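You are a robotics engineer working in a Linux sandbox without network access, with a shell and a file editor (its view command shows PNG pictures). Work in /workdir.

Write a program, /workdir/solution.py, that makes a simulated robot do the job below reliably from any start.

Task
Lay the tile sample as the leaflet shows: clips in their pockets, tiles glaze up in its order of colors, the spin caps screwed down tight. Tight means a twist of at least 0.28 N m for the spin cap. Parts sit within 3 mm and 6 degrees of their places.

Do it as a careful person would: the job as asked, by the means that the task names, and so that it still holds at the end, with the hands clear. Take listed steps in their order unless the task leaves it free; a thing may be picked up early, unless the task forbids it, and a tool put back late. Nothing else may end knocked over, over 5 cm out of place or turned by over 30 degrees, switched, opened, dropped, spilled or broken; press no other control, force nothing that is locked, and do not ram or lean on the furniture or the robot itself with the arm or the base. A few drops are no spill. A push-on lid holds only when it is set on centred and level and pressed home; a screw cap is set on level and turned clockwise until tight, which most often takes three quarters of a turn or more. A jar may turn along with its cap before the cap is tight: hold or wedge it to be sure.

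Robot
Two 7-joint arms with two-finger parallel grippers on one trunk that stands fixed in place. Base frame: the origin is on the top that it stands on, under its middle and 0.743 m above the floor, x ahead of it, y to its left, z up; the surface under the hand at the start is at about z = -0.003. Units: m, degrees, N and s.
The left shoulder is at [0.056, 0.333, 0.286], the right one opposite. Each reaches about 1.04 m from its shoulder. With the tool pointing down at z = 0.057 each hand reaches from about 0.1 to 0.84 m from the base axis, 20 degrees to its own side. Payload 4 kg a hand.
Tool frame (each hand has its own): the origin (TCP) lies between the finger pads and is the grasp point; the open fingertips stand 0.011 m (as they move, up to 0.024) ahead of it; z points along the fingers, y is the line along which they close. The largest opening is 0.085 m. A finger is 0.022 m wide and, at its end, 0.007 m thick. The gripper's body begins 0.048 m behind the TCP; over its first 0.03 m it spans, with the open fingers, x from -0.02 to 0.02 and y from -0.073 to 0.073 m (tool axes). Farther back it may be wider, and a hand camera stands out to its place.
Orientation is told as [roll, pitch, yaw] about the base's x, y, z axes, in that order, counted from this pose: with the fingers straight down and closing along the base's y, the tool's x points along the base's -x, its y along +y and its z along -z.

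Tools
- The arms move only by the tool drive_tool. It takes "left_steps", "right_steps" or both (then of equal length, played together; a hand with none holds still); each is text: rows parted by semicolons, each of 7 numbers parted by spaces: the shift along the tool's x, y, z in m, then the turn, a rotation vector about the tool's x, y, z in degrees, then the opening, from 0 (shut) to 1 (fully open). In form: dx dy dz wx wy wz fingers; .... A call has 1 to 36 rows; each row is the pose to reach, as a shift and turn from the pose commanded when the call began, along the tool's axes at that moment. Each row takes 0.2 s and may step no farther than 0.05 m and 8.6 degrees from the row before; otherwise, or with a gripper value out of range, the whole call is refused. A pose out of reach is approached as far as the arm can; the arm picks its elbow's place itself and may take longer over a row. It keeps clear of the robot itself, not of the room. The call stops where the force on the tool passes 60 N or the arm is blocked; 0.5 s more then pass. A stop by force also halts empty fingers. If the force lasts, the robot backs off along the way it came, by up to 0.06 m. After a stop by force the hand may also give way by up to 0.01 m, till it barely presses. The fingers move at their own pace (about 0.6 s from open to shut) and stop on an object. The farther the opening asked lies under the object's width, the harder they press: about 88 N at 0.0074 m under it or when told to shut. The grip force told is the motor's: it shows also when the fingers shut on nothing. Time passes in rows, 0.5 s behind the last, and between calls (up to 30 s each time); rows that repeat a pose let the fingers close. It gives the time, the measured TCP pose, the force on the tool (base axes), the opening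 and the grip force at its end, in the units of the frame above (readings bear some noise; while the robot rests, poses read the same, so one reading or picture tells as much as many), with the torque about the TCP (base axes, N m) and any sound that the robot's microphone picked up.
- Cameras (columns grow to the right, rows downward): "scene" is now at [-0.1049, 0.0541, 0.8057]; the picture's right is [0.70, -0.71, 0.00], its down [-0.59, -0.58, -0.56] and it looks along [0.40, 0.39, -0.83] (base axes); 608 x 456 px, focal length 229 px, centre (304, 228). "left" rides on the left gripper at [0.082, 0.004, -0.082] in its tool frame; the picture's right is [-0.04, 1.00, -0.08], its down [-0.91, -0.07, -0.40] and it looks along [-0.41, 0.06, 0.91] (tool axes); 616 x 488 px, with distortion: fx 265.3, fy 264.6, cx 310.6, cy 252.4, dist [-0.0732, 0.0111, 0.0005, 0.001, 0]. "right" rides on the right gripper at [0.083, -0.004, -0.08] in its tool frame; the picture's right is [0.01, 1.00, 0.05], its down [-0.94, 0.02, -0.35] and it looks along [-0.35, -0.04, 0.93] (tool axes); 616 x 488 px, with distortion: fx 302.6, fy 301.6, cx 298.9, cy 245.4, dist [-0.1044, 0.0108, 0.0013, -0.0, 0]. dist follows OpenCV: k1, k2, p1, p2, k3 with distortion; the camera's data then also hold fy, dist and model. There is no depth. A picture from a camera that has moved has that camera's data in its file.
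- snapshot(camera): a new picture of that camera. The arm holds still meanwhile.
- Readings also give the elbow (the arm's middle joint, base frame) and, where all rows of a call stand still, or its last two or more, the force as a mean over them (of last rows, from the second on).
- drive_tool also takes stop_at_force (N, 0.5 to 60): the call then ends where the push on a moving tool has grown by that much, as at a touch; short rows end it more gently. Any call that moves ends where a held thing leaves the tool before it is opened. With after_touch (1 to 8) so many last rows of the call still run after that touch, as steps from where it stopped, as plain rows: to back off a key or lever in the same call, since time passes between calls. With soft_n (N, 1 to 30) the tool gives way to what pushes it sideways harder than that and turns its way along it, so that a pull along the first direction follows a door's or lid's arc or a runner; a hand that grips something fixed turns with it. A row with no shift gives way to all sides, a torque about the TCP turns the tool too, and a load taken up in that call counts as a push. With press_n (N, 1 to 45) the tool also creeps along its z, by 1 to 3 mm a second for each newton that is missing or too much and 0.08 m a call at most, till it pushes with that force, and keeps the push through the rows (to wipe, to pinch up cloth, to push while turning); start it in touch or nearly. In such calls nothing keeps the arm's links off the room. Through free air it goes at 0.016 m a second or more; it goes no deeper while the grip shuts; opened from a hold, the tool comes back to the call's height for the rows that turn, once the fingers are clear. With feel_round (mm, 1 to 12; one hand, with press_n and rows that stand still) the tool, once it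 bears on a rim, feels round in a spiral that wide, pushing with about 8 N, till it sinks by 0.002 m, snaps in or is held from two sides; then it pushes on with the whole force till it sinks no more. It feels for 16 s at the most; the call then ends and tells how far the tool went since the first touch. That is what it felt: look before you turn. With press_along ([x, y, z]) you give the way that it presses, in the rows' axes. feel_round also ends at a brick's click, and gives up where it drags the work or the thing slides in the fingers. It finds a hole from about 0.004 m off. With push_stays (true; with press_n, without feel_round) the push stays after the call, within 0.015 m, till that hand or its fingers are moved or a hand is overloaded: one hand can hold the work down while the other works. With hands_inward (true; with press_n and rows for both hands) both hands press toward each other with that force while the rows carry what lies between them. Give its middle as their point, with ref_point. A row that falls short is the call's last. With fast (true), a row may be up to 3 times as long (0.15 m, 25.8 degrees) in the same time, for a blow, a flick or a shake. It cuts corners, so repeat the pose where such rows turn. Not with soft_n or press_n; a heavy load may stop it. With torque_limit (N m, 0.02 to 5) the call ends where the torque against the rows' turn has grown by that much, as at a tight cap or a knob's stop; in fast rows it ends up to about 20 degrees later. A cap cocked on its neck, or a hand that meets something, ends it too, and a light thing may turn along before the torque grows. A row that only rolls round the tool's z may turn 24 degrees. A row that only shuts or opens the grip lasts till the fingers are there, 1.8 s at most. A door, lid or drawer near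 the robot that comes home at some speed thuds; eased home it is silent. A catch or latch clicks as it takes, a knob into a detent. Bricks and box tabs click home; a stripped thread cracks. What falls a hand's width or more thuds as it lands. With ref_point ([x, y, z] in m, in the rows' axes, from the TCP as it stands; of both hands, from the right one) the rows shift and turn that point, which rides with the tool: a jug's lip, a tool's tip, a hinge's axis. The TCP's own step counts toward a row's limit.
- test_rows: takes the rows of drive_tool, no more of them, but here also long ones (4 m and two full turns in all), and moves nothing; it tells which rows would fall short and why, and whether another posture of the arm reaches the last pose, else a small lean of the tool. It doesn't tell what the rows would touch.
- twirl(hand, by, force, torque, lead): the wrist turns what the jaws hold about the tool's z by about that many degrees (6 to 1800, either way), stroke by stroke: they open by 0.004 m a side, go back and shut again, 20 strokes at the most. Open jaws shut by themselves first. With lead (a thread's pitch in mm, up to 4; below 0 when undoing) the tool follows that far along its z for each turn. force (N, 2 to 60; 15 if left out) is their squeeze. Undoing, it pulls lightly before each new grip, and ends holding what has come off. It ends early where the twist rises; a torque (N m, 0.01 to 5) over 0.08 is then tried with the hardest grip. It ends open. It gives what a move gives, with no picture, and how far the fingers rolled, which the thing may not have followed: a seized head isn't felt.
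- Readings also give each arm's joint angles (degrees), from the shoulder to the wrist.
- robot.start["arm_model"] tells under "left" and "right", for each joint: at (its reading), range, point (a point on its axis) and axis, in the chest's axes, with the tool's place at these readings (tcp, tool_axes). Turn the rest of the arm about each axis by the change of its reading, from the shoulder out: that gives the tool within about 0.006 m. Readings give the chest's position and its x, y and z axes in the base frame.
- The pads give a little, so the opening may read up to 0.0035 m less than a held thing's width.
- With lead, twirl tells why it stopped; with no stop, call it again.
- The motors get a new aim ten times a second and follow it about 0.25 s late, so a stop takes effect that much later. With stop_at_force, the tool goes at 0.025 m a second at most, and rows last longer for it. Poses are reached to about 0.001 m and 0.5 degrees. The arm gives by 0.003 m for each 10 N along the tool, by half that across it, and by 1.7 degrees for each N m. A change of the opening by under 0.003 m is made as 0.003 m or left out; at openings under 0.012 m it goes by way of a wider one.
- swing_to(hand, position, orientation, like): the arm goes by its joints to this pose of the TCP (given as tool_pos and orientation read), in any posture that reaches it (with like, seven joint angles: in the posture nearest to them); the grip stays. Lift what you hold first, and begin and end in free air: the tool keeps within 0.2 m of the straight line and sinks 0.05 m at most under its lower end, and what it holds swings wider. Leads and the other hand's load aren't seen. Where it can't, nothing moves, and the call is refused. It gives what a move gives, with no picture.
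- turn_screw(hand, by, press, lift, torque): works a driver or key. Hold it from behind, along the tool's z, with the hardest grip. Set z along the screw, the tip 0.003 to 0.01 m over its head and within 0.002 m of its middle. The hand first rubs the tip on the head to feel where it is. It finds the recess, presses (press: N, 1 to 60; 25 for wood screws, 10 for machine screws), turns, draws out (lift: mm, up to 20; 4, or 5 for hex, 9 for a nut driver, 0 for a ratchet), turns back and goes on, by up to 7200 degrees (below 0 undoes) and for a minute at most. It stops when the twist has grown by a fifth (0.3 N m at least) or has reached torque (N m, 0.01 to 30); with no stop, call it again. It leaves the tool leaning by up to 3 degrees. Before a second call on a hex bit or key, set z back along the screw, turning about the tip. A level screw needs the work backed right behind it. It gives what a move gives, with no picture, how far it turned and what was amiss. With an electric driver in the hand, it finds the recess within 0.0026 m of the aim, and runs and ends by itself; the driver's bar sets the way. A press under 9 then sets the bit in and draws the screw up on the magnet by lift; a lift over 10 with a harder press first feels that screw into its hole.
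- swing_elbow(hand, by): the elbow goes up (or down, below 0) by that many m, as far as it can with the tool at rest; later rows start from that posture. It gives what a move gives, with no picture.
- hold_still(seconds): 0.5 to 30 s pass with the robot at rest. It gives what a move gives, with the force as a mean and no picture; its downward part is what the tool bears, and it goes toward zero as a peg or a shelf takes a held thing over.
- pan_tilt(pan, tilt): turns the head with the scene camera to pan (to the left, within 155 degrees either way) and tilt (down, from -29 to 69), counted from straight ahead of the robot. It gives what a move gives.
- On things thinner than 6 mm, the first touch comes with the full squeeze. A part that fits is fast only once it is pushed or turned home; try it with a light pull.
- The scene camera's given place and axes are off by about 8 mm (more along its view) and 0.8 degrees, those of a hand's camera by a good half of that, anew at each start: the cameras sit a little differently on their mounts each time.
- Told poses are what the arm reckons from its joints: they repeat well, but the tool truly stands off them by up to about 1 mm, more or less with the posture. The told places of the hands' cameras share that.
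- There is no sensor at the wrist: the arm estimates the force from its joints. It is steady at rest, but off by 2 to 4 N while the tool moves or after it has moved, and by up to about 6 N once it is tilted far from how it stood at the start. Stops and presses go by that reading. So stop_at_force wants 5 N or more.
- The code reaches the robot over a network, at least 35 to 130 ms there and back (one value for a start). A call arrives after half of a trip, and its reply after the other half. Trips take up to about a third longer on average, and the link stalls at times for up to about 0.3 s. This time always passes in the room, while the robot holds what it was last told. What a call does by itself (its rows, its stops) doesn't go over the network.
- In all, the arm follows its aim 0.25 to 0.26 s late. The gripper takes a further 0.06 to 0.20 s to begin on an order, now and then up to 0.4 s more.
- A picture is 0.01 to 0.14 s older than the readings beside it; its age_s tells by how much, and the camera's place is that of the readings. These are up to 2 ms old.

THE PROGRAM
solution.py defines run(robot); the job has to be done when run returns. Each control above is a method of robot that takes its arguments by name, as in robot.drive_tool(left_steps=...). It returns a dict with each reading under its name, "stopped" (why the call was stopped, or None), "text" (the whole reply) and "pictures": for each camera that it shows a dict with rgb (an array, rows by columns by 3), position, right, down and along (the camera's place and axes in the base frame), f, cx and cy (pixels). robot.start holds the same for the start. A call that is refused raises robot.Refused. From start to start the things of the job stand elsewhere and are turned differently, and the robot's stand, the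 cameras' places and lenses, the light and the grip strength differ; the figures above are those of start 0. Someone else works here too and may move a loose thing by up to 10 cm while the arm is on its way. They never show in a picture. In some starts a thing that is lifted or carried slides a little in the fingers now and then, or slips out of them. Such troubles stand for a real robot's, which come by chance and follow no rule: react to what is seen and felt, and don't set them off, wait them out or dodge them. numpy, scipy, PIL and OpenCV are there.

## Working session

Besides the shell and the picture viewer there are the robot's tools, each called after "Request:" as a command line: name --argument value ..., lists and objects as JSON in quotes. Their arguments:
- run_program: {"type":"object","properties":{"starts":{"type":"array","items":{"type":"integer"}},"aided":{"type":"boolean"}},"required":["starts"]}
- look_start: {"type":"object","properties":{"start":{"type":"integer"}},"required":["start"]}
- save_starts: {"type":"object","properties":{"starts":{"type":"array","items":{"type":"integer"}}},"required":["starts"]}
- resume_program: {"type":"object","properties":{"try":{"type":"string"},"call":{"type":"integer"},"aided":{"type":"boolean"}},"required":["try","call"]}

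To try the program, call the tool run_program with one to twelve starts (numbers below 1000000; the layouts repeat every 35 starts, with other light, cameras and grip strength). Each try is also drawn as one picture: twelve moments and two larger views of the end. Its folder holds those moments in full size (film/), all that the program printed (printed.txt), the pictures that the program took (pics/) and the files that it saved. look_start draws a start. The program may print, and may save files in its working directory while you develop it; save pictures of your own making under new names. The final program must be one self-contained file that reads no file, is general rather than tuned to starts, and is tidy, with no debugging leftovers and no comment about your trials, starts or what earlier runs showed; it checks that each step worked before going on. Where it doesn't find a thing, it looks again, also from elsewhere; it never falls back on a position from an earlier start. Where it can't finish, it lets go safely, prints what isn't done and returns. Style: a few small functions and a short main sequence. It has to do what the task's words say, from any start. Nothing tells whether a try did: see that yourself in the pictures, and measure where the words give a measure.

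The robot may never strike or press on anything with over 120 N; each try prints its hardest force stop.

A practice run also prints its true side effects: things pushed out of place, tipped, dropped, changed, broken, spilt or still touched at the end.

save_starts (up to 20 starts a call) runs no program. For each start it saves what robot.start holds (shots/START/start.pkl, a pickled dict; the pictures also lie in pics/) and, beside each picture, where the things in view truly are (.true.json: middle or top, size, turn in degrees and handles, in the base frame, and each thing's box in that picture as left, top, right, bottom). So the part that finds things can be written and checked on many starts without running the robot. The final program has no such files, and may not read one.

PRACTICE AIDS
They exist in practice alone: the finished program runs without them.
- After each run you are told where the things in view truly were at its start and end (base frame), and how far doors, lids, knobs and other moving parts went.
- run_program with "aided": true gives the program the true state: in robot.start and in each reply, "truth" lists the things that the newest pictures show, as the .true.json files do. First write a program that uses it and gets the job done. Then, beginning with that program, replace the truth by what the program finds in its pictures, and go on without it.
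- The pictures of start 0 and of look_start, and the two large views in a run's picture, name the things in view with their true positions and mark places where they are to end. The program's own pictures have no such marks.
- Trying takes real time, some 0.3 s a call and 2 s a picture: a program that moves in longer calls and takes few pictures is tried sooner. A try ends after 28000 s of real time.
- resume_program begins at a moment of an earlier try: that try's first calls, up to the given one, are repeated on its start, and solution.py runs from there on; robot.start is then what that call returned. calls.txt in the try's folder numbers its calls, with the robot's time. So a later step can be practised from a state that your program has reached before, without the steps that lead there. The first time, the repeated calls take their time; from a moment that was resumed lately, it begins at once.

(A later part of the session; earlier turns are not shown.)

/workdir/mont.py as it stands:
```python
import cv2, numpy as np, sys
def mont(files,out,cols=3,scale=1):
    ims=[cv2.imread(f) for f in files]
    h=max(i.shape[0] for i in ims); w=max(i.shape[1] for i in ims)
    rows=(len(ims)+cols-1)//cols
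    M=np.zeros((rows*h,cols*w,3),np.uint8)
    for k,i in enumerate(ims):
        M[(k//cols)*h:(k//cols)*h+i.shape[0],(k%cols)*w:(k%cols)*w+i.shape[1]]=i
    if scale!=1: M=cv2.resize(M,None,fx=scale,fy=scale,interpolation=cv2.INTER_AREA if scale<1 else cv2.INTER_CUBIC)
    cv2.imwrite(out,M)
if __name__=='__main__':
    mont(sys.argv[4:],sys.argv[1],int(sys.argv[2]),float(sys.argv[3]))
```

View /workdir/v/a.png

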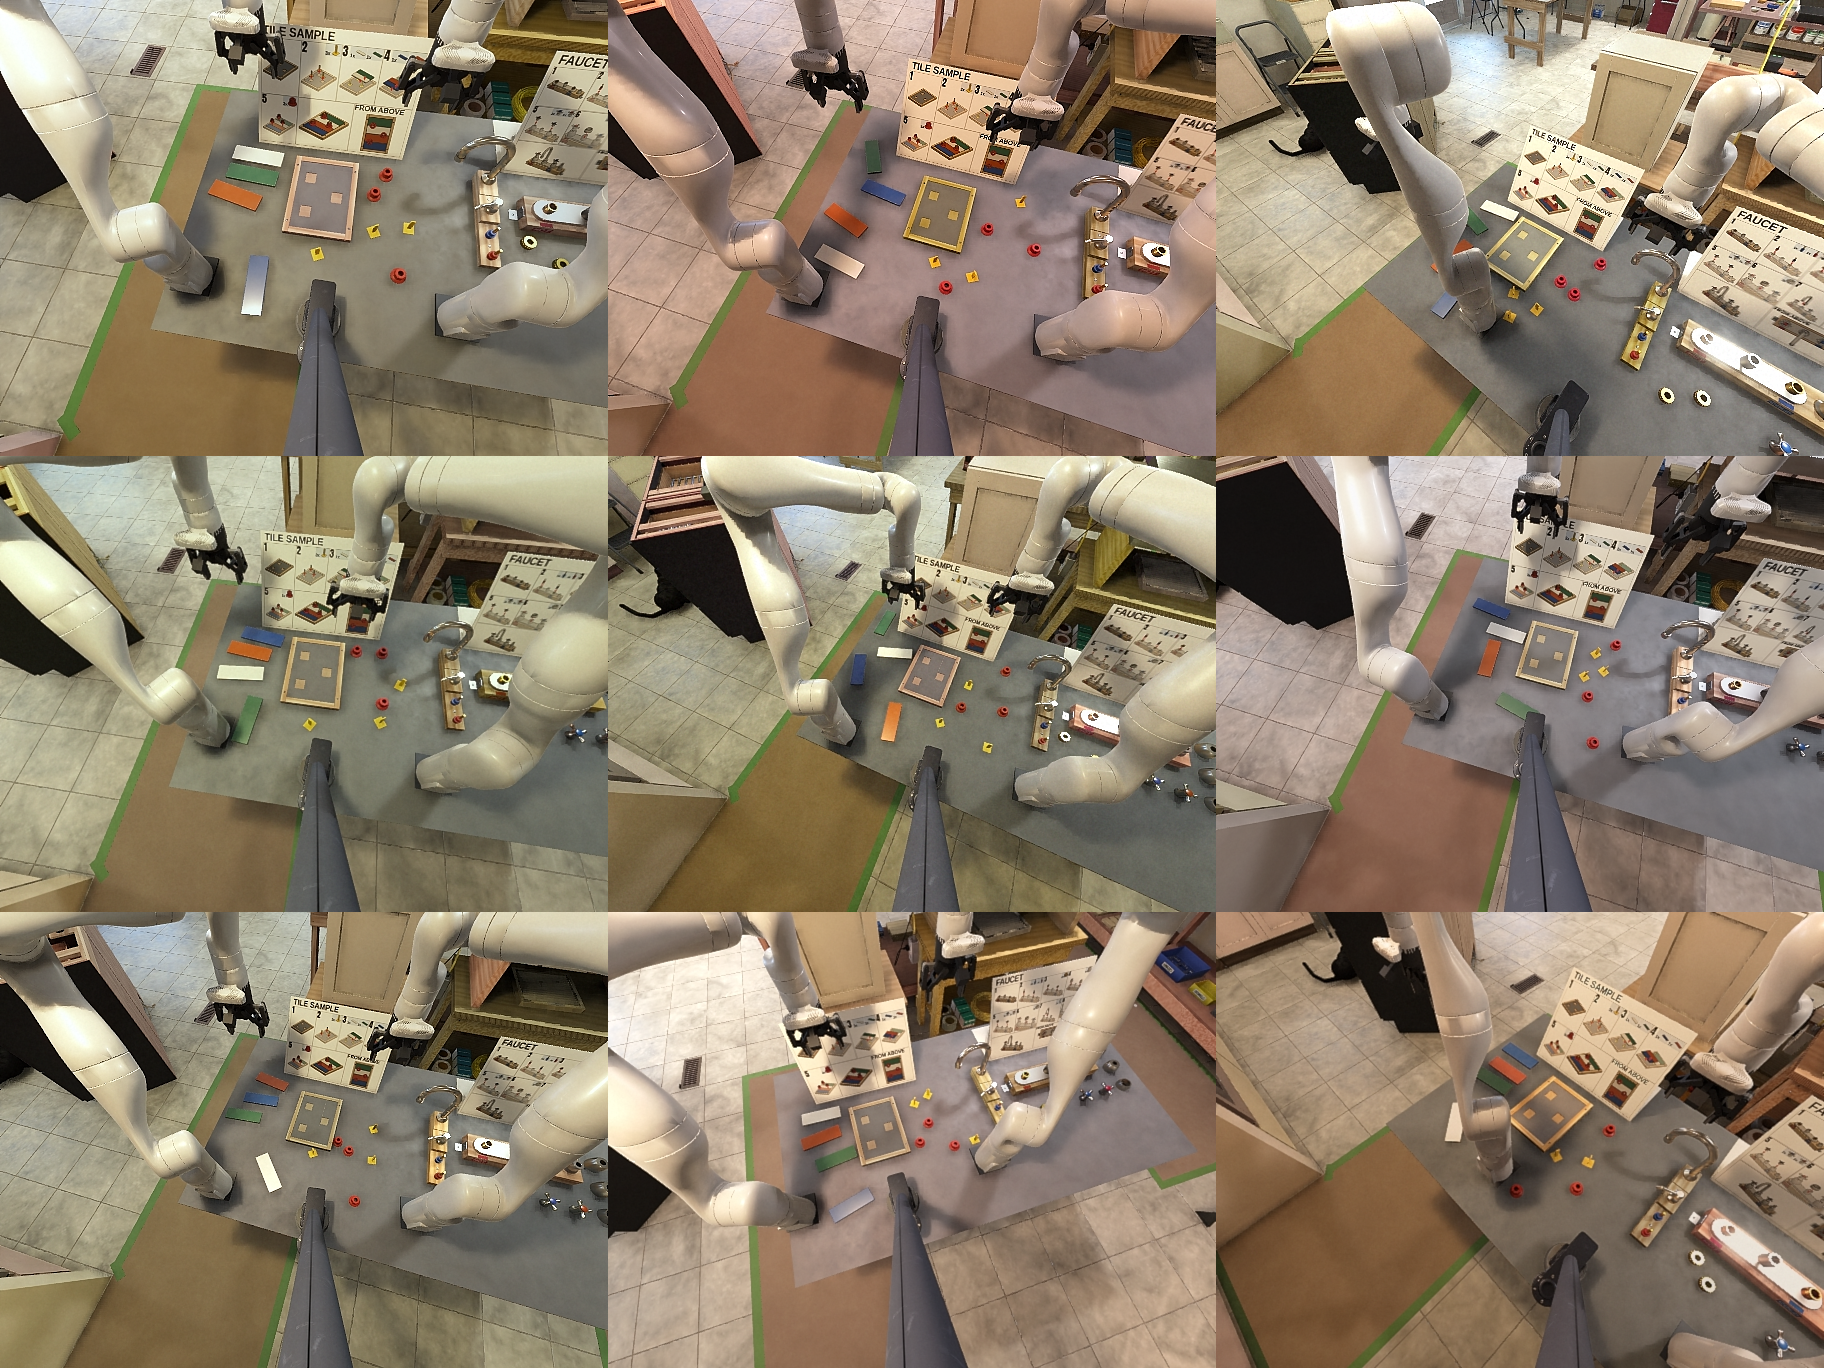

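```bash
cd /workdir; cat > tab.py <<'E'
import pickle, json, numpy as np
names=set()
for s in range(40):
    st=pickle.load(open(f'shots/{s}/start.pkl','rb'))
    th={}
    T=json.load(open(f'shots/{s}/pics/000_scene.true.json'))['things']
    print('S',s,'L',st['left_tool_pos'],'R',st['right_tool_pos'],st['head pan, tilt'])
    o=''
    for t in T:
        names.add(t['name'])
        if any(k in t['name'] for k in('tile','clip','cap','board','frame','tray')):
            o+=f" {t['name'].replace(' sample tile','').replace('leveling ','').replace('spin ','')}({t['centre'][0]:.2f},{t['centre'][1]:.2f},{t['yaw']:.0f}{',T%d'%t['tilt'] if t['tilt'] else ''})"
    print('  ',o)
    sz={t['name']:(t['size'],t['foot_top_z']) for t in T}
    print('  ',sz.get('green sample tile'),sz.get('leveling clip'),sz.get('spin cap'))
print(names)
E
python3 tab.py
```

```text
S 0 L [0.1713, 0.6621, 0.3207] R [0.3736, 0.0396, 0.3326] [44.5, 55.8]
    green(0.21,0.69,-88) white(-0.01,0.58,-177) orange(0.37,0.69,-95) blue(0.29,0.69,-98) clip(0.39,0.30,-160) clip(-0.01,0.40,52) clip(0.20,0.23,102) cap(0.19,0.10,-142) cap(0.26,0.22,-19) cap(0.33,0.23,97)
   ([0.162, 0.054, 0.011], [-0.003, 0.008]) ([0.03, 0.034, 0.05], [-0.003, 0.046]) ([0.043, 0.041, 0.028], [-0.003, 0.025])
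S 1 L [0.492, 0.2311, 0.2741] R [0.4314, -0.1585, 0.2962] [9.0, 66.5]
    green(0.38,0.26,86) white(0.45,0.25,-93) orange(0.31,0.29,-103) blue(0.06,0.17,5) clip(0.17,0.03,-64) clip(0.26,-0.12,-64) clip(0.29,-0.21,90) cap(0.37,-0.11,172) cap(0.45,-0.14,150) cap(0.15,-0.19,-119) tile leaflet(0.61,0.04,-90)
   ([0.153, 0.051, 0.01], [-0.008, 0.002]) ([0.029, 0.033, 0.047], [-0.008, 0.038]) ([0.041, 0.039, 0.027], [-0.008, 0.018])
S 2 L [0.4528, 0.3007, 0.2783] R [0.4412, -0.1279, 0.2581] [11.6, 63.2]
    green(0.53,0.27,-160) white(0.15,0.26,74) orange(0.28,0.29,65) blue(0.40,0.20,-104) clip(0.20,0.00,119) clip(0.18,-0.11,23) clip(0.45,-0.23,105) cap(0.34,-0.14,58) cap(0.14,-0.04,-13) cap(0.30,-0.28,63) tile leaflet(0.63,-0.02,-95)
   ([0.14, 0.047, 0.009], [-0.004, 0.005]) ([0.026, 0.03, 0.043], [-0.004, 0.039]) ([0.037, 0.036, 0.024], [-0.004, 0.02])
S 3 L [0.1687, 0.6627, 0.3361] R [0.3733, 0.048, 0.333] [40.4, 52.1]
    green(0.31,0.64,-101) white(0.42,0.59,-76) orange(0.14,0.57,0) blue(0.05,0.45,9) clip(0.12,0.26,-164) clip(0.19,0.21,90) clip(0.18,0.30,-155) cap(0.31,0.15,142) cap(0.32,0.21,120) cap(0.46,0.14,59)
   ([0.157, 0.052, 0.01], [-0.004, 0.006]) ([0.029, 0.033, 0.048], [-0.004, 0.044]) ([0.042, 0.04, 0.027], [-0.004, 0.023])
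S 4 L [0.4197, 0.3451, 0.2768] R [0.3759, -0.0206, 0.255] [11.0, 64.8]
    green(0.12,0.24,-3) white(0.27,0.31,-81) orange(0.36,0.31,-94) blue(0.43,0.28,85) clip(0.19,-0.17,124) clip(0.33,-0.23,-111) clip(0.14,0.04,63) cap(0.45,-0.16,123) cap(0.43,-0.07,6) cap(0.25,-0.17,-128) tile leaflet(0.59,0.08,-87)
   ([0.156, 0.052, 0.01], [-0.002, 0.008]) ([0.029, 0.033, 0.048], [-0.002, 0.046]) ([0.042, 0.04, 0.027], [-0.002, 0.025])
S 5 L [0.4924, 0.2304, 0.2457] R [0.4471, -0.1064, 0.3269] [17.1, 61.2]
    green(0.60,0.36,176) white(0.45,0.26,-78) orange(0.15,0.17,7) blue(0.32,0.38,-163) clip(0.20,-0.00,119) clip(0.38,-0.07,83) clip(0.15,-0.18,86) cap(0.28,-0.06,-172) cap(0.31,-0.22,-137) cap(0.49,-0.21,106) tile leaflet(0.65,0.06,-96)
   ([0.15, 0.05, 0.01], [-0.006, 0.004]) ([0.028, 0.032, 0.046], [-0.006, 0.04]) ([0.04, 0.038, 0.026], [-0.006, 0.02])
S 6 L [0.5357, 0.0897, 0.2916] R [0.4669, -0.2785, 0.3375] [10.5, 68.8]
    green(0.10,0.06,71) white(0.37,0.16,-99) orange(0.26,0.19,178) blue(0.47,0.23,76) clip(0.26,-0.14,129) clip(0.35,-0.17,42) clip(0.29,-0.21,136) cap(0.04,-0.19,-113) cap(0.19,-0.16,97) cap(0.40,-0.24,51) tile leaflet(0.58,-0.03,-95)
   ([0.141, 0.047, 0.009], [-0.001, 0.009]) ([0.026, 0.03, 0.043], [-0.001, 0.042]) ([0.038, 0.036, 0.024], [-0.001, 0.024])
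S 7 L [0.4693, 0.2744, 0.29] R [0.4327, -0.1553, 0.2785] [8.3, 64.8]
    green(0.34,0.32,-92) white(0.13,0.17,33) orange(0.52,0.24,-108) blue(0.42,0.27,-92) clip(0.23,-0.18,179) clip(0.22,0.03,27) clip(0.36,-0.19,-68) cap(0.08,-0.13,49) cap(0.28,-0.06,162) cap(0.25,-0.10,-172) tile leaflet(0.64,-0.01,-97)
   ([0.138, 0.046, 0.009], [-0.005, 0.004]) ([0.026, 0.03, 0.042], [-0.005, 0.038]) ([0.037, 0.035, 0.024], [-0.005, 0.019])
S 8 L [0.4493, 0.0984, 0.2689] R [0.4723, -0.2691, 0.3362] [-15.1, 68.8]
    green(0.21,0.19,-83) white(0.40,0.22,-91) orange(0.31,0.23,98) blue(0.04,0.17,-75) clip(0.35,-0.14,144) clip(0.38,-0.21,48) clip(0.14,-0.32,6) cap(0.19,-0.12,12) cap(0.14,-0.23,-70) cap(0.26,-0.17,-102) tile leaflet(0.55,0.02,-90)
   ([0.147, 0.049, 0.01], [-0.01, 0.0]) ([0.027, 0.031, 0.045], [-0.01, 0.035]) ([0.039, 0.037, 0.025], [-0.01, 0.016])
S 9 L [0.2092, 0.7814, 0.2824] R [0.3742, 0.0386, 0.3194] [46.2, 62.8]
    green(0.28,0.60,-82) white(0.07,0.55,-138) orange(0.35,0.60,94) blue(0.44,0.62,93) clip(0.27,0.14,19) clip(0.18,0.48,-56) clip(0.22,0.23,161) cap(0.05,0.23,109) cap(0.41,0.17,-21) cap(0.18,0.11,-44) tile leaflet(0.59,0.36,-89)
   ([0.153, 0.051, 0.01], [-0.001, 0.01]) ([0.029, 0.033, 0.047], [-0.001, 0.046]) ([0.041, 0.039, 0.027], [-0.001, 0.026])
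S 10 L [0.4656, 0.2814, 0.2547] R [0.432, -0.1581, 0.2686] [23.5, 68.8]
    green(0.39,0.27,97) white(0.46,0.28,-83) orange(0.30,0.32,72) blue(0.11,0.24,-172) clip(0.22,-0.07,-172) clip(0.32,-0.13,-153) clip(0.20,-0.15,27) cap(0.16,0.08,-157) cap(0.31,-0.22,24) cap(0.39,-0.19,-118) tile leaflet(0.62,0.14,-83)
   ([0.141, 0.047, 0.009], [-0.007, 0.003]) ([0.026, 0.03, 0.043], [-0.007, 0.037]) ([0.038, 0.036, 0.024], [-0.007, 0.018])
S 11 L [0.4278, 0.4586, 0.2459] R [0.3747, 0.0305, 0.3227] [45.1, 60.6]
    green(0.38,0.58,103) white(0.47,0.52,-78) orange(0.29,0.57,-73) clip(0.29,0.19,47) clip(0.52,0.07,7) clip(0.17,0.31,5) cap(0.23,0.16,28) cap(0.46,0.23,128) cap(0.43,0.08,16) tile leaflet(0.63,0.36,-90)
   ([0.139, 0.046, 0.009], [-0.006, 0.003]) ([0.026, 0.03, 0.043], [-0.006, 0.036]) ([0.037, 0.035, 0.024], [-0.006, 0.018])
S 12 L [0.5848, 0.387, 0.2437] R [0.4488, -0.1008, 0.2801] [-8.7, 68.8]
    green(0.29,0.30,-80) white(0.09,0.19,11) orange(0.46,0.26,-96) blue(0.38,0.25,-98) clip(0.12,-0.17,-5) clip(0.15,0.00,7) clip(0.14,0.06,-31) cap(0.43,-0.17,-121) cap(0.22,-0.10,-154) cap(0.41,-0.23,-101) tile leaflet(0.60,0.02,-92)
   ([0.151, 0.05, 0.01], [-0.001, 0.009]) ([0.028, 0.032, 0.046], [-0.001, 0.045]) ([0.04, 0.038, 0.026], [-0.001, 0.025])
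S 13 L [0.4264, 0.1716, 0.2681] R [0.4924, -0.2301, 0.2779] [10.3, 68.8]
    green(0.23,0.32,-41) white(0.38,0.24,-98) orange(0.46,0.23,-103) blue(0.09,0.12,139) clip(0.42,-0.16,130) clip(0.18,-0.02,163) clip(0.14,-0.22,16) cap(0.18,-0.14,57) cap(0.30,-0.17,10) cap(0.11,-0.12,47) tile leaflet(0.59,-0.03,-97)
   ([0.148, 0.049, 0.01], [-0.008, 0.002]) ([0.028, 0.032, 0.045], [-0.008, 0.037]) ([0.04, 0.038, 0.026], [-0.008, 0.018])
S 14 L [0.323, 0.4971, 0.2514] R [0.3756, 0.0205, 0.3369] [34.1, 60.4]
    green(0.29,0.46,77) white(0.15,0.46,88) orange(0.52,0.53,5) blue(0.39,0.49,-72) clip(0.24,-0.02,89) clip(0.22,0.04,-34) clip(0.42,0.10,-163) cap(0.45,0.05,61) cap(0.10,0.24,136) cap(0.17,0.06,51) tile leaflet(0.61,0.25,-91)
   ([0.153, 0.051, 0.01], [-0.001, 0.009]) ([0.029, 0.033, 0.047], [-0.001, 0.046]) ([0.041, 0.039, 0.026], [-0.001, 0.025])
S 15 L [0.436, 0.5226, 0.3316] R [0.3747, 0.0326, 0.3424] [19.6, 60.9]
    green(0.16,0.45,85) white(0.30,0.47,80) orange(0.47,0.55,-72) blue(0.41,0.48,-83) clip(0.16,0.32,-178) clip(0.24,-0.00,177) clip(0.42,0.12,166) cap(0.44,0.02,-28) cap(0.28,0.14,25) cap(0.34,0.06,123) tile leaflet(0.63,0.28,-90)
   ([0.146, 0.049, 0.01], [-0.001, 0.009]) ([0.027, 0.031, 0.045], [-0.001, 0.044]) ([0.039, 0.037, 0.025], [-0.001, 0.024])
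S 16 L [0.4289, 0.4502, 0.2528] R [0.3765, 0.0064, 0.2464] [47.0, 51.9]
    green(0.50,0.58,-93) white(0.35,0.56,-101) orange(0.16,0.59,75) blue(0.43,0.58,-91) clip(0.21,0.35,163) clip(0.14,0.30,139) clip(0.19,0.15,-76) cap(0.46,0.07,-26) cap(0.39,0.20,-77) cap(0.16,0.24,-134) tile leaflet(0.63,0.32,-95)
   ([0.146, 0.049, 0.01], [-0.006, 0.004]) ([0.027, 0.031, 0.045], [-0.006, 0.039]) ([0.039, 0.037, 0.025], [-0.006, 0.02])
S 17 L [0.4443, 0.6435, 0.2918] R [0.3741, 0.0402, 0.2884] [36.3, 63.6]
    green(0.40,0.49,100) white(0.31,0.44,93) orange(0.16,0.52,147) blue(0.48,0.48,94) clip(0.13,0.20,3) clip(0.16,0.34,62) clip(0.46,0.10,78) cap(0.18,0.22,64) cap(0.38,0.03,62) cap(0.32,0.05,-67) tile leaflet(0.64,0.25,-91)
   ([0.15, 0.05, 0.01], [-0.01, 0.0]) ([0.028, 0.032, 0.046], [-0.01, 0.036]) ([0.04, 0.038, 0.026], [-0.01, 0.016])
S 18 L [0.4235, 0.1794, 0.2906] R [0.4446, -0.1173, 0.2983] [-3.0, 65.4]
    green(0.09,0.22,-25) white(0.38,0.29,-100) orange(0.29,0.22,-102) blue(0.47,0.27,-93) clip(0.36,-0.10,12) clip(0.24,-0.20,-12) clip(0.44,-0.10,109) cap(0.27,-0.32,26) cap(0.10,-0.15,63) cap(0.33,-0.18,78) tile leaflet(0.62,0.04,-90)
   ([0.139, 0.046, 0.009], [-0.001, 0.009]) ([0.026, 0.03, 0.043], [-0.001, 0.042]) ([0.037, 0.035, 0.024], [-0.001, 0.023])
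S 19 L [0.4022, 0.3655, 0.3189] R [0.3762, -0.0094, 0.2846] [5.3, 68.8]
    green(0.42,0.39,-74) white(0.33,0.33,-88) orange(0.24,0.36,97) blue(0.10,0.19,-111) clip(0.20,-0.01,115) clip(0.09,-0.05,-79) clip(0.41,-0.15,147) cap(0.29,-0.10,18) cap(0.10,-0.15,165) cap(0.21,-0.08,110) tile leaflet(0.60,0.07,-84)
   ([0.14, 0.047, 0.009], [-0.005, 0.004]) ([0.026, 0.03, 0.043], [-0.005, 0.038]) ([0.037, 0.035, 0.024], [-0.005, 0.019])
S 20 L [0.4864, 0.5775, 0.2889] R [0.3747, 0.0326, 0.2827] [43.3, 56.4]
    green(0.54,0.52,-93) white(0.35,0.56,100) orange(0.14,0.62,129) blue(0.45,0.57,-94) clip(0.38,0.11,-12) clip(0.20,0.34,-133) clip(0.30,0.22,60) cap(0.24,0.11,53) cap(0.25,0.23,-118) cap(0.40,0.21,-39) tile leaflet(0.67,0.35,-97)
   ([0.155, 0.052, 0.01], [-0.004, 0.006]) ([0.029, 0.033, 0.048], [-0.004, 0.043]) ([0.041, 0.039, 0.027], [-0.004, 0.023])
S 21 L [0.4457, 0.6332, 0.2378] R [0.3747, 0.0266, 0.2508] [20.7, 50.4]
    green(0.30,0.59,-88) white(0.39,0.58,85) orange(0.16,0.53,-109) blue(0.46,0.62,82) clip(0.32,0.04,13) clip(0.48,0.34,0) clip(0.35,0.19,-9) cap(0.16,0.27,-91) cap(0.24,0.04,87) cap(0.21,0.17,-115) tile leaflet(0.61,0.37,-89)
   ([0.156, 0.052, 0.01], [-0.003, 0.007]) ([0.029, 0.033, 0.048], [-0.003, 0.045]) ([0.042, 0.04, 0.027], [-0.003, 0.024])
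S 22 L [0.5265, 0.3404, 0.2459] R [0.4433, -0.1238, 0.2976] [9.4, 65.7]
    green(0.42,0.28,-97) white(0.58,0.29,158) orange(0.32,0.31,90) blue(0.18,0.31,-83) clip(0.12,0.08,113) clip(0.13,-0.18,-88) clip(0.35,-0.29,133) cap(0.16,0.01,101) cap(0.32,-0.10,-149) cap(0.16,-0.11,-146) tile leaflet(0.60,-0.01,-92)
   ([0.15, 0.05, 0.01], [-0.005, 0.005]) ([0.028, 0.032, 0.046], [-0.005, 0.041]) ([0.04, 0.038, 0.026], [-0.005, 0.021])
S 23 L [0.4236, 0.1793, 0.3364] R [0.4465, -0.109, 0.2787] [-2.6, 66.4]
    green(0.46,0.27,-87) white(0.09,0.20,150) orange(0.31,0.24,95) blue(0.39,0.26,-82) clip(0.26,-0.07,-118) clip(0.16,-0.12,-75) clip(0.30,-0.15,-43) cap(0.21,0.01,-134) cap(0.46,-0.20,74) cap(0.41,-0.10,-29) tile leaflet(0.64,0.08,-84)
   ([0.153, 0.051, 0.01], [0.0, 0.01]) ([0.029, 0.033, 0.047], [0.0, 0.046]) ([0.041, 0.039, 0.027], [0.0, 0.026])
S 24 L [0.4713, 0.271, 0.2417] R [0.5191, -0.1596, 0.2403] [-10.1, 68.8]
    green(0.06,0.21,-30) white(0.24,0.21,88) orange(0.34,0.23,-91) blue(0.44,0.21,69) clip(0.41,-0.14,-96) clip(0.08,0.04,-42) clip(0.30,-0.20,-37) cap(0.16,-0.20,98) cap(0.14,-0.06,-66) cap(0.38,-0.29,177) tile leaflet(0.58,0.00,-87)
   ([0.142, 0.047, 0.009], [-0.005, 0.004]) ([0.027, 0.03, 0.044], [-0.005, 0.038]) ([0.038, 0.036, 0.025], [-0.005, 0.019])
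S 25 L [0.4262, 0.5273, 0.3005] R [0.3758, 0.0164, 0.295] [32.1, 57.9]
    green(0.45,0.57,74) white(0.06,0.60,-120) orange(0.37,0.60,-97) blue(0.27,0.59,-91) clip(0.37,0.26,165) clip(0.16,0.33,-99) clip(0.20,0.11,-66) cap(0.14,0.43,113) cap(0.35,0.14,157) cap(0.33,0.05,-140) tile leaflet(0.60,0.38,-89)
   ([0.145, 0.048, 0.01], [-0.01, 0.0]) ([0.027, 0.031, 0.044], [-0.01, 0.034]) ([0.039, 0.037, 0.025], [-0.01, 0.015])
S 26 L [0.4636, 0.5927, 0.2545] R [0.374, 0.037, 0.2717] [7.0, 63.5]
    green(0.11,0.23,12) white(0.21,0.35,175) orange(0.37,0.30,-117) blue(0.53,0.40,8) clip(0.17,-0.09,121) clip(0.20,-0.15,156) clip(0.20,-0.04,155) cap(0.33,-0.12,-90) cap(0.13,0.03,-161) cap(0.40,-0.04,104) tile leaflet(0.57,0.12,-86)
   ([0.141, 0.047, 0.009], [0.0, 0.009]) ([0.026, 0.03, 0.043], [0.0, 0.043]) ([0.038, 0.036, 0.024], [0.0, 0.024])
S 27 L [0.4097, 0.2086, 0.2969] R [0.4304, -0.1625, 0.3211] [-1.4, 64.3]
    green(0.37,0.24,-60) white(0.48,0.27,-95) orange(0.16,0.28,-91) blue(0.24,0.24,-95) clip(0.24,-0.07,-2) clip(0.24,-0.19,125) clip(0.42,-0.24,52) cap(0.37,-0.27,134) cap(0.36,-0.17,-140) cap(0.27,-0.26,106) tile leaflet(0.63,0.05,-91)
   ([0.141, 0.047, 0.009], [-0.008, 0.002]) ([0.026, 0.03, 0.043], [-0.008, 0.035]) ([0.038, 0.036, 0.024], [-0.008, 0.017])
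S 28 L [0.4976, 0.4004, 0.2946] R [0.5374, -0.0859, 0.2614] [10.3, 64.8]
    green(0.07,0.21,158) white(0.49,0.40,152) orange(0.23,0.33,-107) blue(0.36,0.34,-69) clip(0.27,-0.01,167) clip(0.36,-0.07,-157) clip(0.31,-0.07,75) cap(0.15,0.02,-126) cap(0.47,-0.16,-126) cap(0.19,-0.14,-42) tile leaflet(0.57,0.10,-91)
   ([0.144, 0.048, 0.01], [-0.003, 0.007]) ([0.027, 0.031, 0.044], [-0.003, 0.042]) ([0.038, 0.037, 0.025], [-0.003, 0.022])
S 29 L [0.5167, 0.4633, 0.29] R [0.375, -0.0222, 0.3198] [26.1, 68.0]
    green(0.22,0.33,-80) white(0.32,0.29,-86) orange(0.38,0.36,103) blue(-0.00,0.16,153) clip(0.14,0.05,-91) clip(0.16,0.24,106) clip(0.30,-0.07,97) cap(0.21,-0.12,167) cap(0.33,-0.19,179) cap(0.41,-0.08,10) tile leaflet(0.58,0.11,-86)
   ([0.158, 0.053, 0.011], [-0.007, 0.003]) ([0.029, 0.034, 0.048], [-0.007, 0.041]) ([0.042, 0.04, 0.027], [-0.007, 0.02])
S 30 L [0.209, 0.7813, 0.248] R [0.3767, 0.0069, 0.2893] [47.6, 56.2]
    green(0.56,0.69,162) white(0.26,0.61,-139) orange(0.06,0.63,-151) blue(0.41,0.64,-85) clip(0.08,0.18,-102) clip(0.12,0.42,96) clip(0.20,0.30,144) cap(0.37,0.23,-16) cap(0.29,0.30,-58) cap(0.36,0.09,-107)
   ([0.143, 0.048, 0.01], [-0.003, 0.006]) ([0.027, 0.03, 0.044], [-0.003, 0.041]) ([0.038, 0.036, 0.025], [-0.003, 0.022])
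S 31 L [0.4208, 0.4789, 0.2626] R [0.3756, 0.0181, 0.2529] [21.0, 61.1]
    green(0.44,0.43,-72) white(0.24,0.45,-92) orange(0.53,0.50,-96) blue(0.34,0.47,89) clip(0.34,0.03,36) clip(0.29,0.15,6) clip(0.18,0.28,-172) cap(0.09,0.19,-2) cap(0.42,0.07,-167) cap(0.23,-0.02,-75) tile leaflet(0.65,0.22,-94)
   ([0.147, 0.049, 0.01], [-0.004, 0.005]) ([0.027, 0.031, 0.045], [-0.004, 0.041]) ([0.039, 0.037, 0.025], [-0.004, 0.021])
S 32 L [0.3918, 0.5803, 0.3005] R [0.3764, 0.0117, 0.3151] [36.0, 62.1]
    green(0.26,0.58,111) white(0.44,0.57,92) orange(0.54,0.55,-94) blue(0.35,0.53,-101) clip(0.43,0.08,178) clip(0.18,0.26,-24) clip(0.20,0.20,29) cap(0.39,-0.04,128) cap(0.44,0.19,142) cap(0.24,-0.00,-170) tile leaflet(0.63,0.20,-98)
   ([0.14, 0.047, 0.009], [-0.003, 0.007]) ([0.026, 0.03, 0.043], [-0.003, 0.04]) ([0.037, 0.035, 0.024], [-0.003, 0.022])
S 33 L [0.3842, 0.4957, 0.3107] R [0.372, 0.0558, 0.3309] [52.6, 52.9]
    green(0.36,0.62,-82) white(0.28,0.55,98) orange(0.13,0.57,-80) blue(0.45,0.58,89) clip(0.21,0.22,-121) clip(0.31,0.14,120) clip(0.28,0.24,19) cap(0.36,0.25,-22) cap(0.10,0.24,44) cap(0.28,0.04,-45) tile leaflet(0.59,0.37,-88)
   ([0.152, 0.051, 0.01], [-0.002, 0.009]) ([0.028, 0.032, 0.047], [-0.002, 0.045]) ([0.041, 0.039, 0.026], [-0.002, 0.025])
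S 34 L [0.4348, 0.6137, 0.2846] R [0.373, 0.0501, 0.3026] [38.9, 58.6]
    green(0.39,0.56,90) white(0.08,0.53,-123) orange(0.31,0.56,96) blue(0.45,0.55,90) clip(0.22,0.01,168) clip(0.43,0.13,79) clip(0.18,0.14,66) cap(0.33,0.18,-16) cap(0.13,0.22,34) cap(0.08,0.13,108) tile leaflet(0.61,0.33,-90)
   ([0.153, 0.051, 0.01], [-0.003, 0.007]) ([0.029, 0.033, 0.047], [-0.003, 0.044]) ([0.041, 0.039, 0.027], [-0.003, 0.023])
S 35 L [0.1686, 0.6627, 0.3327] R [0.3761, 0.0073, 0.2689] [52.2, 62.3]
    green(0.21,0.69,-88) white(-0.01,0.58,-177) orange(0.37,0.69,-95) blue(0.29,0.69,-98) clip(0.39,0.30,-160) clip(-0.01,0.40,52) clip(0.20,0.23,102) cap(0.19,0.10,-142) cap(0.26,0.22,-19) cap(0.33,0.23,97)
   ([0.162, 0.054, 0.011], [-0.003, 0.008]) ([0.03, 0.034, 0.05], [-0.003, 0.046]) ([0.043, 0.041, 0.028], [-0.003, 0.025])
S 36 L [0.3793, 0.26, 0.33] R [0.3651, -0.092, 0.3399] [10.9, 66.3]
    green(0.38,0.26,86) white(0.45,0.25,-93) orange(0.31,0.29,-103) blue(0.06,0.17,5) clip(0.17,0.03,-64) clip(0.26,-0.12,-64) clip(0.29,-0.21,90) cap(0.37,-0.11,172) cap(0.45,-0.14,150) cap(0.15,-0.19,-119) tile leaflet(0.61,0.04,-90)
   ([0.153, 0.051, 0.01], [-0.008, 0.002]) ([0.029, 0.033, 0.047], [-0.008, 0.038]) ([0.041, 0.039, 0.027], [-0.008, 0.018])
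S 37 L [0.5608, 0.3847, 0.2594] R [0.4396, -0.1348, 0.2509] [2.7, 62.2]
    green(0.53,0.27,-160) white(0.15,0.26,74) orange(0.28,0.29,65) blue(0.40,0.20,-104) clip(0.20,0.00,119) clip(0.18,-0.11,23) clip(0.45,-0.23,105) cap(0.34,-0.14,58) cap(0.14,-0.04,-13) cap(0.30,-0.28,63) tile leaflet(0.63,-0.02,-95)
   ([0.14, 0.047, 0.009], [-0.004, 0.005]) ([0.026, 0.03, 0.043], [-0.004, 0.039]) ([0.037, 0.036, 0.024], [-0.004, 0.02])
S 38 L [0.3775, 0.56, 0.3356] R [0.3692, 0.073, 0.2495] [49.8, 61.0]
    green(0.31,0.64,-101) white(0.42,0.59,-76) orange(0.14,0.57,0) blue(0.05,0.45,9) clip(0.12,0.26,-164) clip(0.19,0.21,90) clip(0.18,0.30,-155) cap(0.31,0.15,142) cap(0.32,0.21,120) cap(0.46,0.14,59) tile leaflet(0.60,0.39,-85)
   ([0.157, 0.052, 0.01], [-0.004, 0.006]) ([0.029, 0.033, 0.048], [-0.004, 0.044]) ([0.042, 0.04, 0.027], [-0.004, 0.023])
S 39 L [0.5246, 0.3402, 0.2598] R [0.3721, -0.0555, 0.3043] [9.3, 64.4]
    green(0.12,0.24,-3) white(0.27,0.31,-81) orange(0.36,0.31,-94) blue(0.43,0.28,85) clip(0.19,-0.17,124) clip(0.33,-0.23,-111) clip(0.14,0.04,63) cap(0.45,-0.16,123) cap(0.43,-0.07,6) cap(0.25,-0.17,-128) tile leaflet(0.59,0.08,-87)
   ([0.156, 0.052, 0.01], [-0.002, 0.008]) ([0.029, 0.033, 0.048], [-0.002, 0.046]) ([0.042, 0.04, 0.027], [-0.002, 0.025])
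{'soap pump', 'blue sample tile', 'leveling clip', 'tile leaflet', 'gooseneck spout', 'faucet leaflet', 'orange sample tile', 'spin cap', 'green sample tile', 'blue valve cartridge', 'red valve cartridge', 'bonnet nut', 'white sample tile'}
```

Request:
look_start --start 1

```text
clock: 0.0
left_tool_pos: [0.492, 0.2311, 0.2741]
left_orientation: [-0.1, 0.0, 0.0]
left_force: [0.0, 0.0, 0.0]
left_ft_torque: [0.0, 0.0, 0.0]
left_width: 0.0852
left_finger_force: 0.1
left_joint angles: [-25.9, 33.5, -64.4, 86.6, 30.4, 79.1, 139.4]
left_elbow: [0.2611, 0.4369, 0.64]
right_tool_pos: [0.4314, -0.1585, 0.2962]
right_orientation: [0.1, 0.0, 0.0]
right_force: [0.0, 0.0, 0.0]
right_ft_torque: [0.0, 0.0, 0.0]
right_width: 0.0852
right_finger_force: 0.0
right_joint angles: [-4.3, 19.0, -39.7, 90.3, 12.4, 75.1, 143.1]
right_elbow: [0.192, -0.3469, 0.6851]
chest position: [0.0001, -0.0, 0.2858]
chest axes: [[1.0, -0.0005, 0.0], [0.0005, 1.0, 0.0], [0.0, 0.0, 1.0]]
head pan, tilt: [9.0, 66.5]
pictures: runs/003_start1/pics/000_scene.png, runs/003_start1/pics/000_right.png, runs/003_start1/pics/000_left.png
```

```bash
cd /workdir; python3 mont.py v/a.png 2 1.4 runs/003_start1/pics/000_{scene,left,right}.png
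```

```text
(no output)
```

View /workdir/v/a.png

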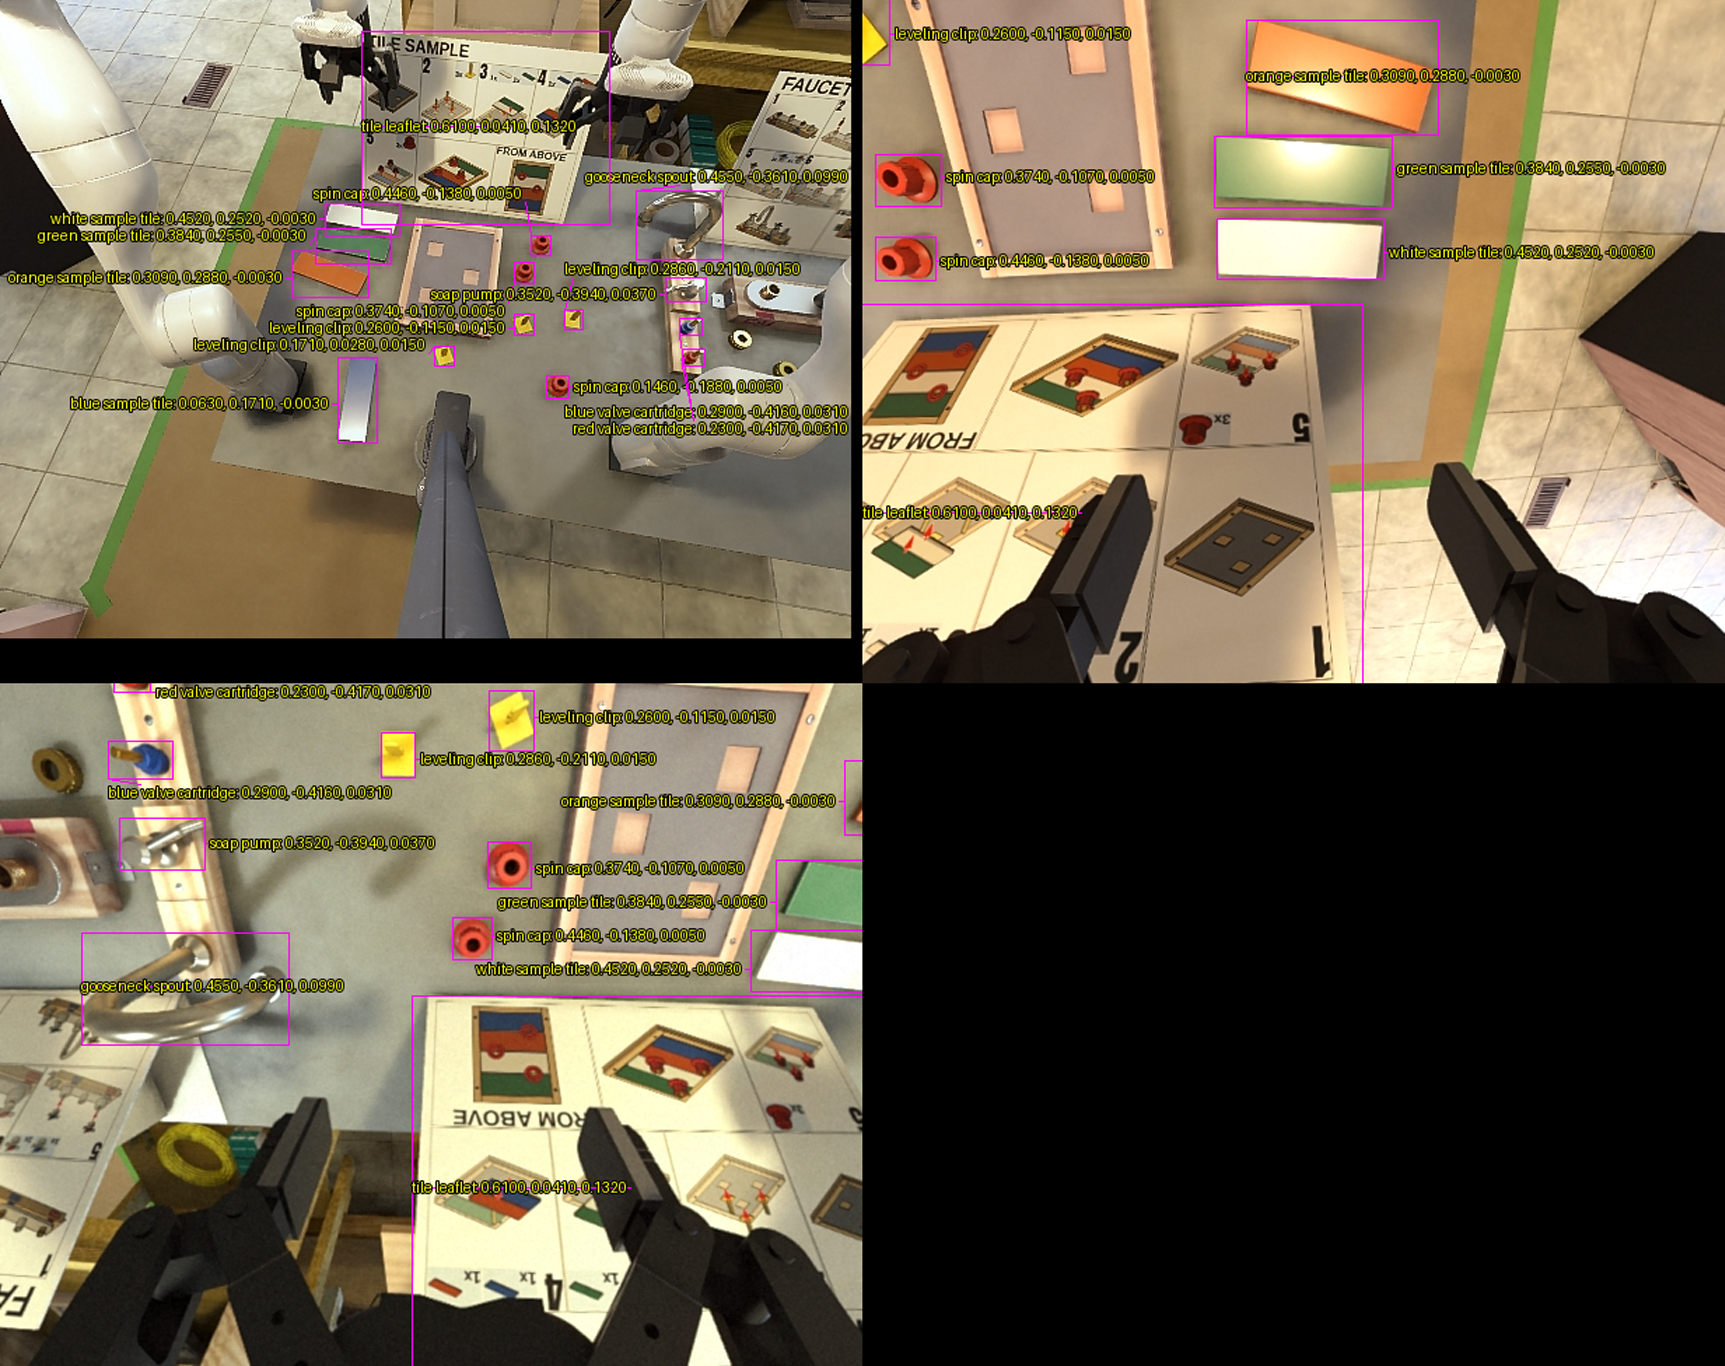

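```bash
cd /workdir; cat > cam.py <<'E'
import numpy as np, cv2, json, pickle
def load(png):
    c=json.load(open(png.replace('.png','.json')))
    c['rgb']=cv2.imread(png)[:,:,::-1].copy()
    return c
def proj(c,P):
    P=np.asarray(P,float)
    d=P-np.array(c['position'])
    z=d@np.array(c['along']); z=np.where(z>1e-3,z,np.nan)
    x=d@np.array(c['right'])/z; y=d@np.array(c['down'])/z
    if 'dist' in c:
        k1,k2,p1,p2,k3=c['dist']; r=x*x+y*y
        g=1+k1*r+k2*r*r+k3*r**3
        x,y=x*g+2*p1*x*y+p2*(r+2*x*x),y*g+p1*(r+2*y*y)+2*p2*x*y
    return np.stack([c['f']*x+c['cx'],c.get('fy',c['f'])*y+c['cy']],-1)
def warp(c,o,u,v,w,h):
    g=np.mgrid[:h,:w]
    P=np.array(o)+g[1][...,None]*np.array(u)+g[0][...,None]*np.array(v)
    m=np.nan_to_num(proj(c,P),nan=-1e4).astype(np.float32)
    return cv2.remap(c['rgb'],m[...,0],m[...,1],cv2.INTER_CUBIC)
def top(c,x0,x1,y0,y1,z,res):
    return warp(c,[x1,y1,z],[0,-res,0],[-res,0,0],int((y1-y0)/res),int((x1-x0)/res))
def grid(ims,cols):
    h=max(i.shape[0] for i in ims); w=max(i.shape[1] for i in ims)
    rows=(len(ims)+cols-1)//cols
    M=np.zeros((rows*h,cols*w,3),np.uint8)
    for k,i in enumerate(ims):
        if i.ndim==2: i=np.dstack([i]*3)
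        M[(k//cols)*h:(k//cols)*h+i.shape[0],(k%cols)*w:(k%cols)*w+i.shape[1]]=i
    return M
def save(f,im): cv2.imwrite(f,np.ascontiguousarray(im[:,:,::-1]))
def truth(s):
    T={}
    out=[]
    for cam in('scene','left','right'):
        for t in json.load(open(f'shots/{s}/pics/000_{cam}.true.json'))['things']:
            k=(t['name'],tuple(t['centre']))
            if k not in T: T[k]=1; out.append(t)
    return out
E
cat > t1.py <<'E'
from cam import *
ims=[]
for s in range(40):
    L=[t for t in truth(s) if t['name']=='tile leaflet']
    if not L: continue
    L=L[0]; 
    if s<6: print(L)
    a=np.radians(L['yaw']); u=np.array([np.cos(a),np.sin(a),0]); b=np.array([-u[1],u[0],0])
    v=-(b*L['size'][1]+np.array([0,0,L['size'][2]])); H=np.linalg.norm(v); v/=H
    c=load(f'shots/{s}/pics/000_scene.png')
    r=0.0016
    im=warp(c,np.array(L['centre'])-u*0.24-v*0.19,u*r,v*r,300,240).copy()
    cv2.putText(im,str(s),(250,20),0,0.7,(255,0,0),2)
    ims.append(im)
save('v/a.png',grid(ims,6))
E
python3 t1.py
```

```text
{'name': 'tile leaflet', 'centre': [0.61, 0.041, 0.132], 'size': [0.444, 0.204, 0.281], 'yaw': -90.0, 'tilt': 0, 'foot_top_z': [-0.008, 0.272], 'box': [258, 22, 435, 160]}
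{'name': 'tile leaflet', 'centre': [0.63, -0.017, 0.125], 'size': [0.408, 0.187, 0.257], 'yaw': -95.0, 'tilt': 0, 'foot_top_z': [-0.004, 0.253], 'box': [288, 58, 422, 185]}
{'name': 'tile leaflet', 'centre': [0.592, 0.078, 0.137], 'size': [0.44, 0.202, 0.278], 'yaw': -87.0, 'tilt': 0, 'foot_top_z': [-0.002, 0.275], 'box': [260, 74, 404, 184]}
{'name': 'tile leaflet', 'centre': [0.652, 0.06, 0.137], 'size': [0.451, 0.207, 0.285], 'yaw': -96.0, 'tilt': 0, 'foot_top_z': [-0.006, 0.28], 'box': [290, 97, 407, 206]}
```

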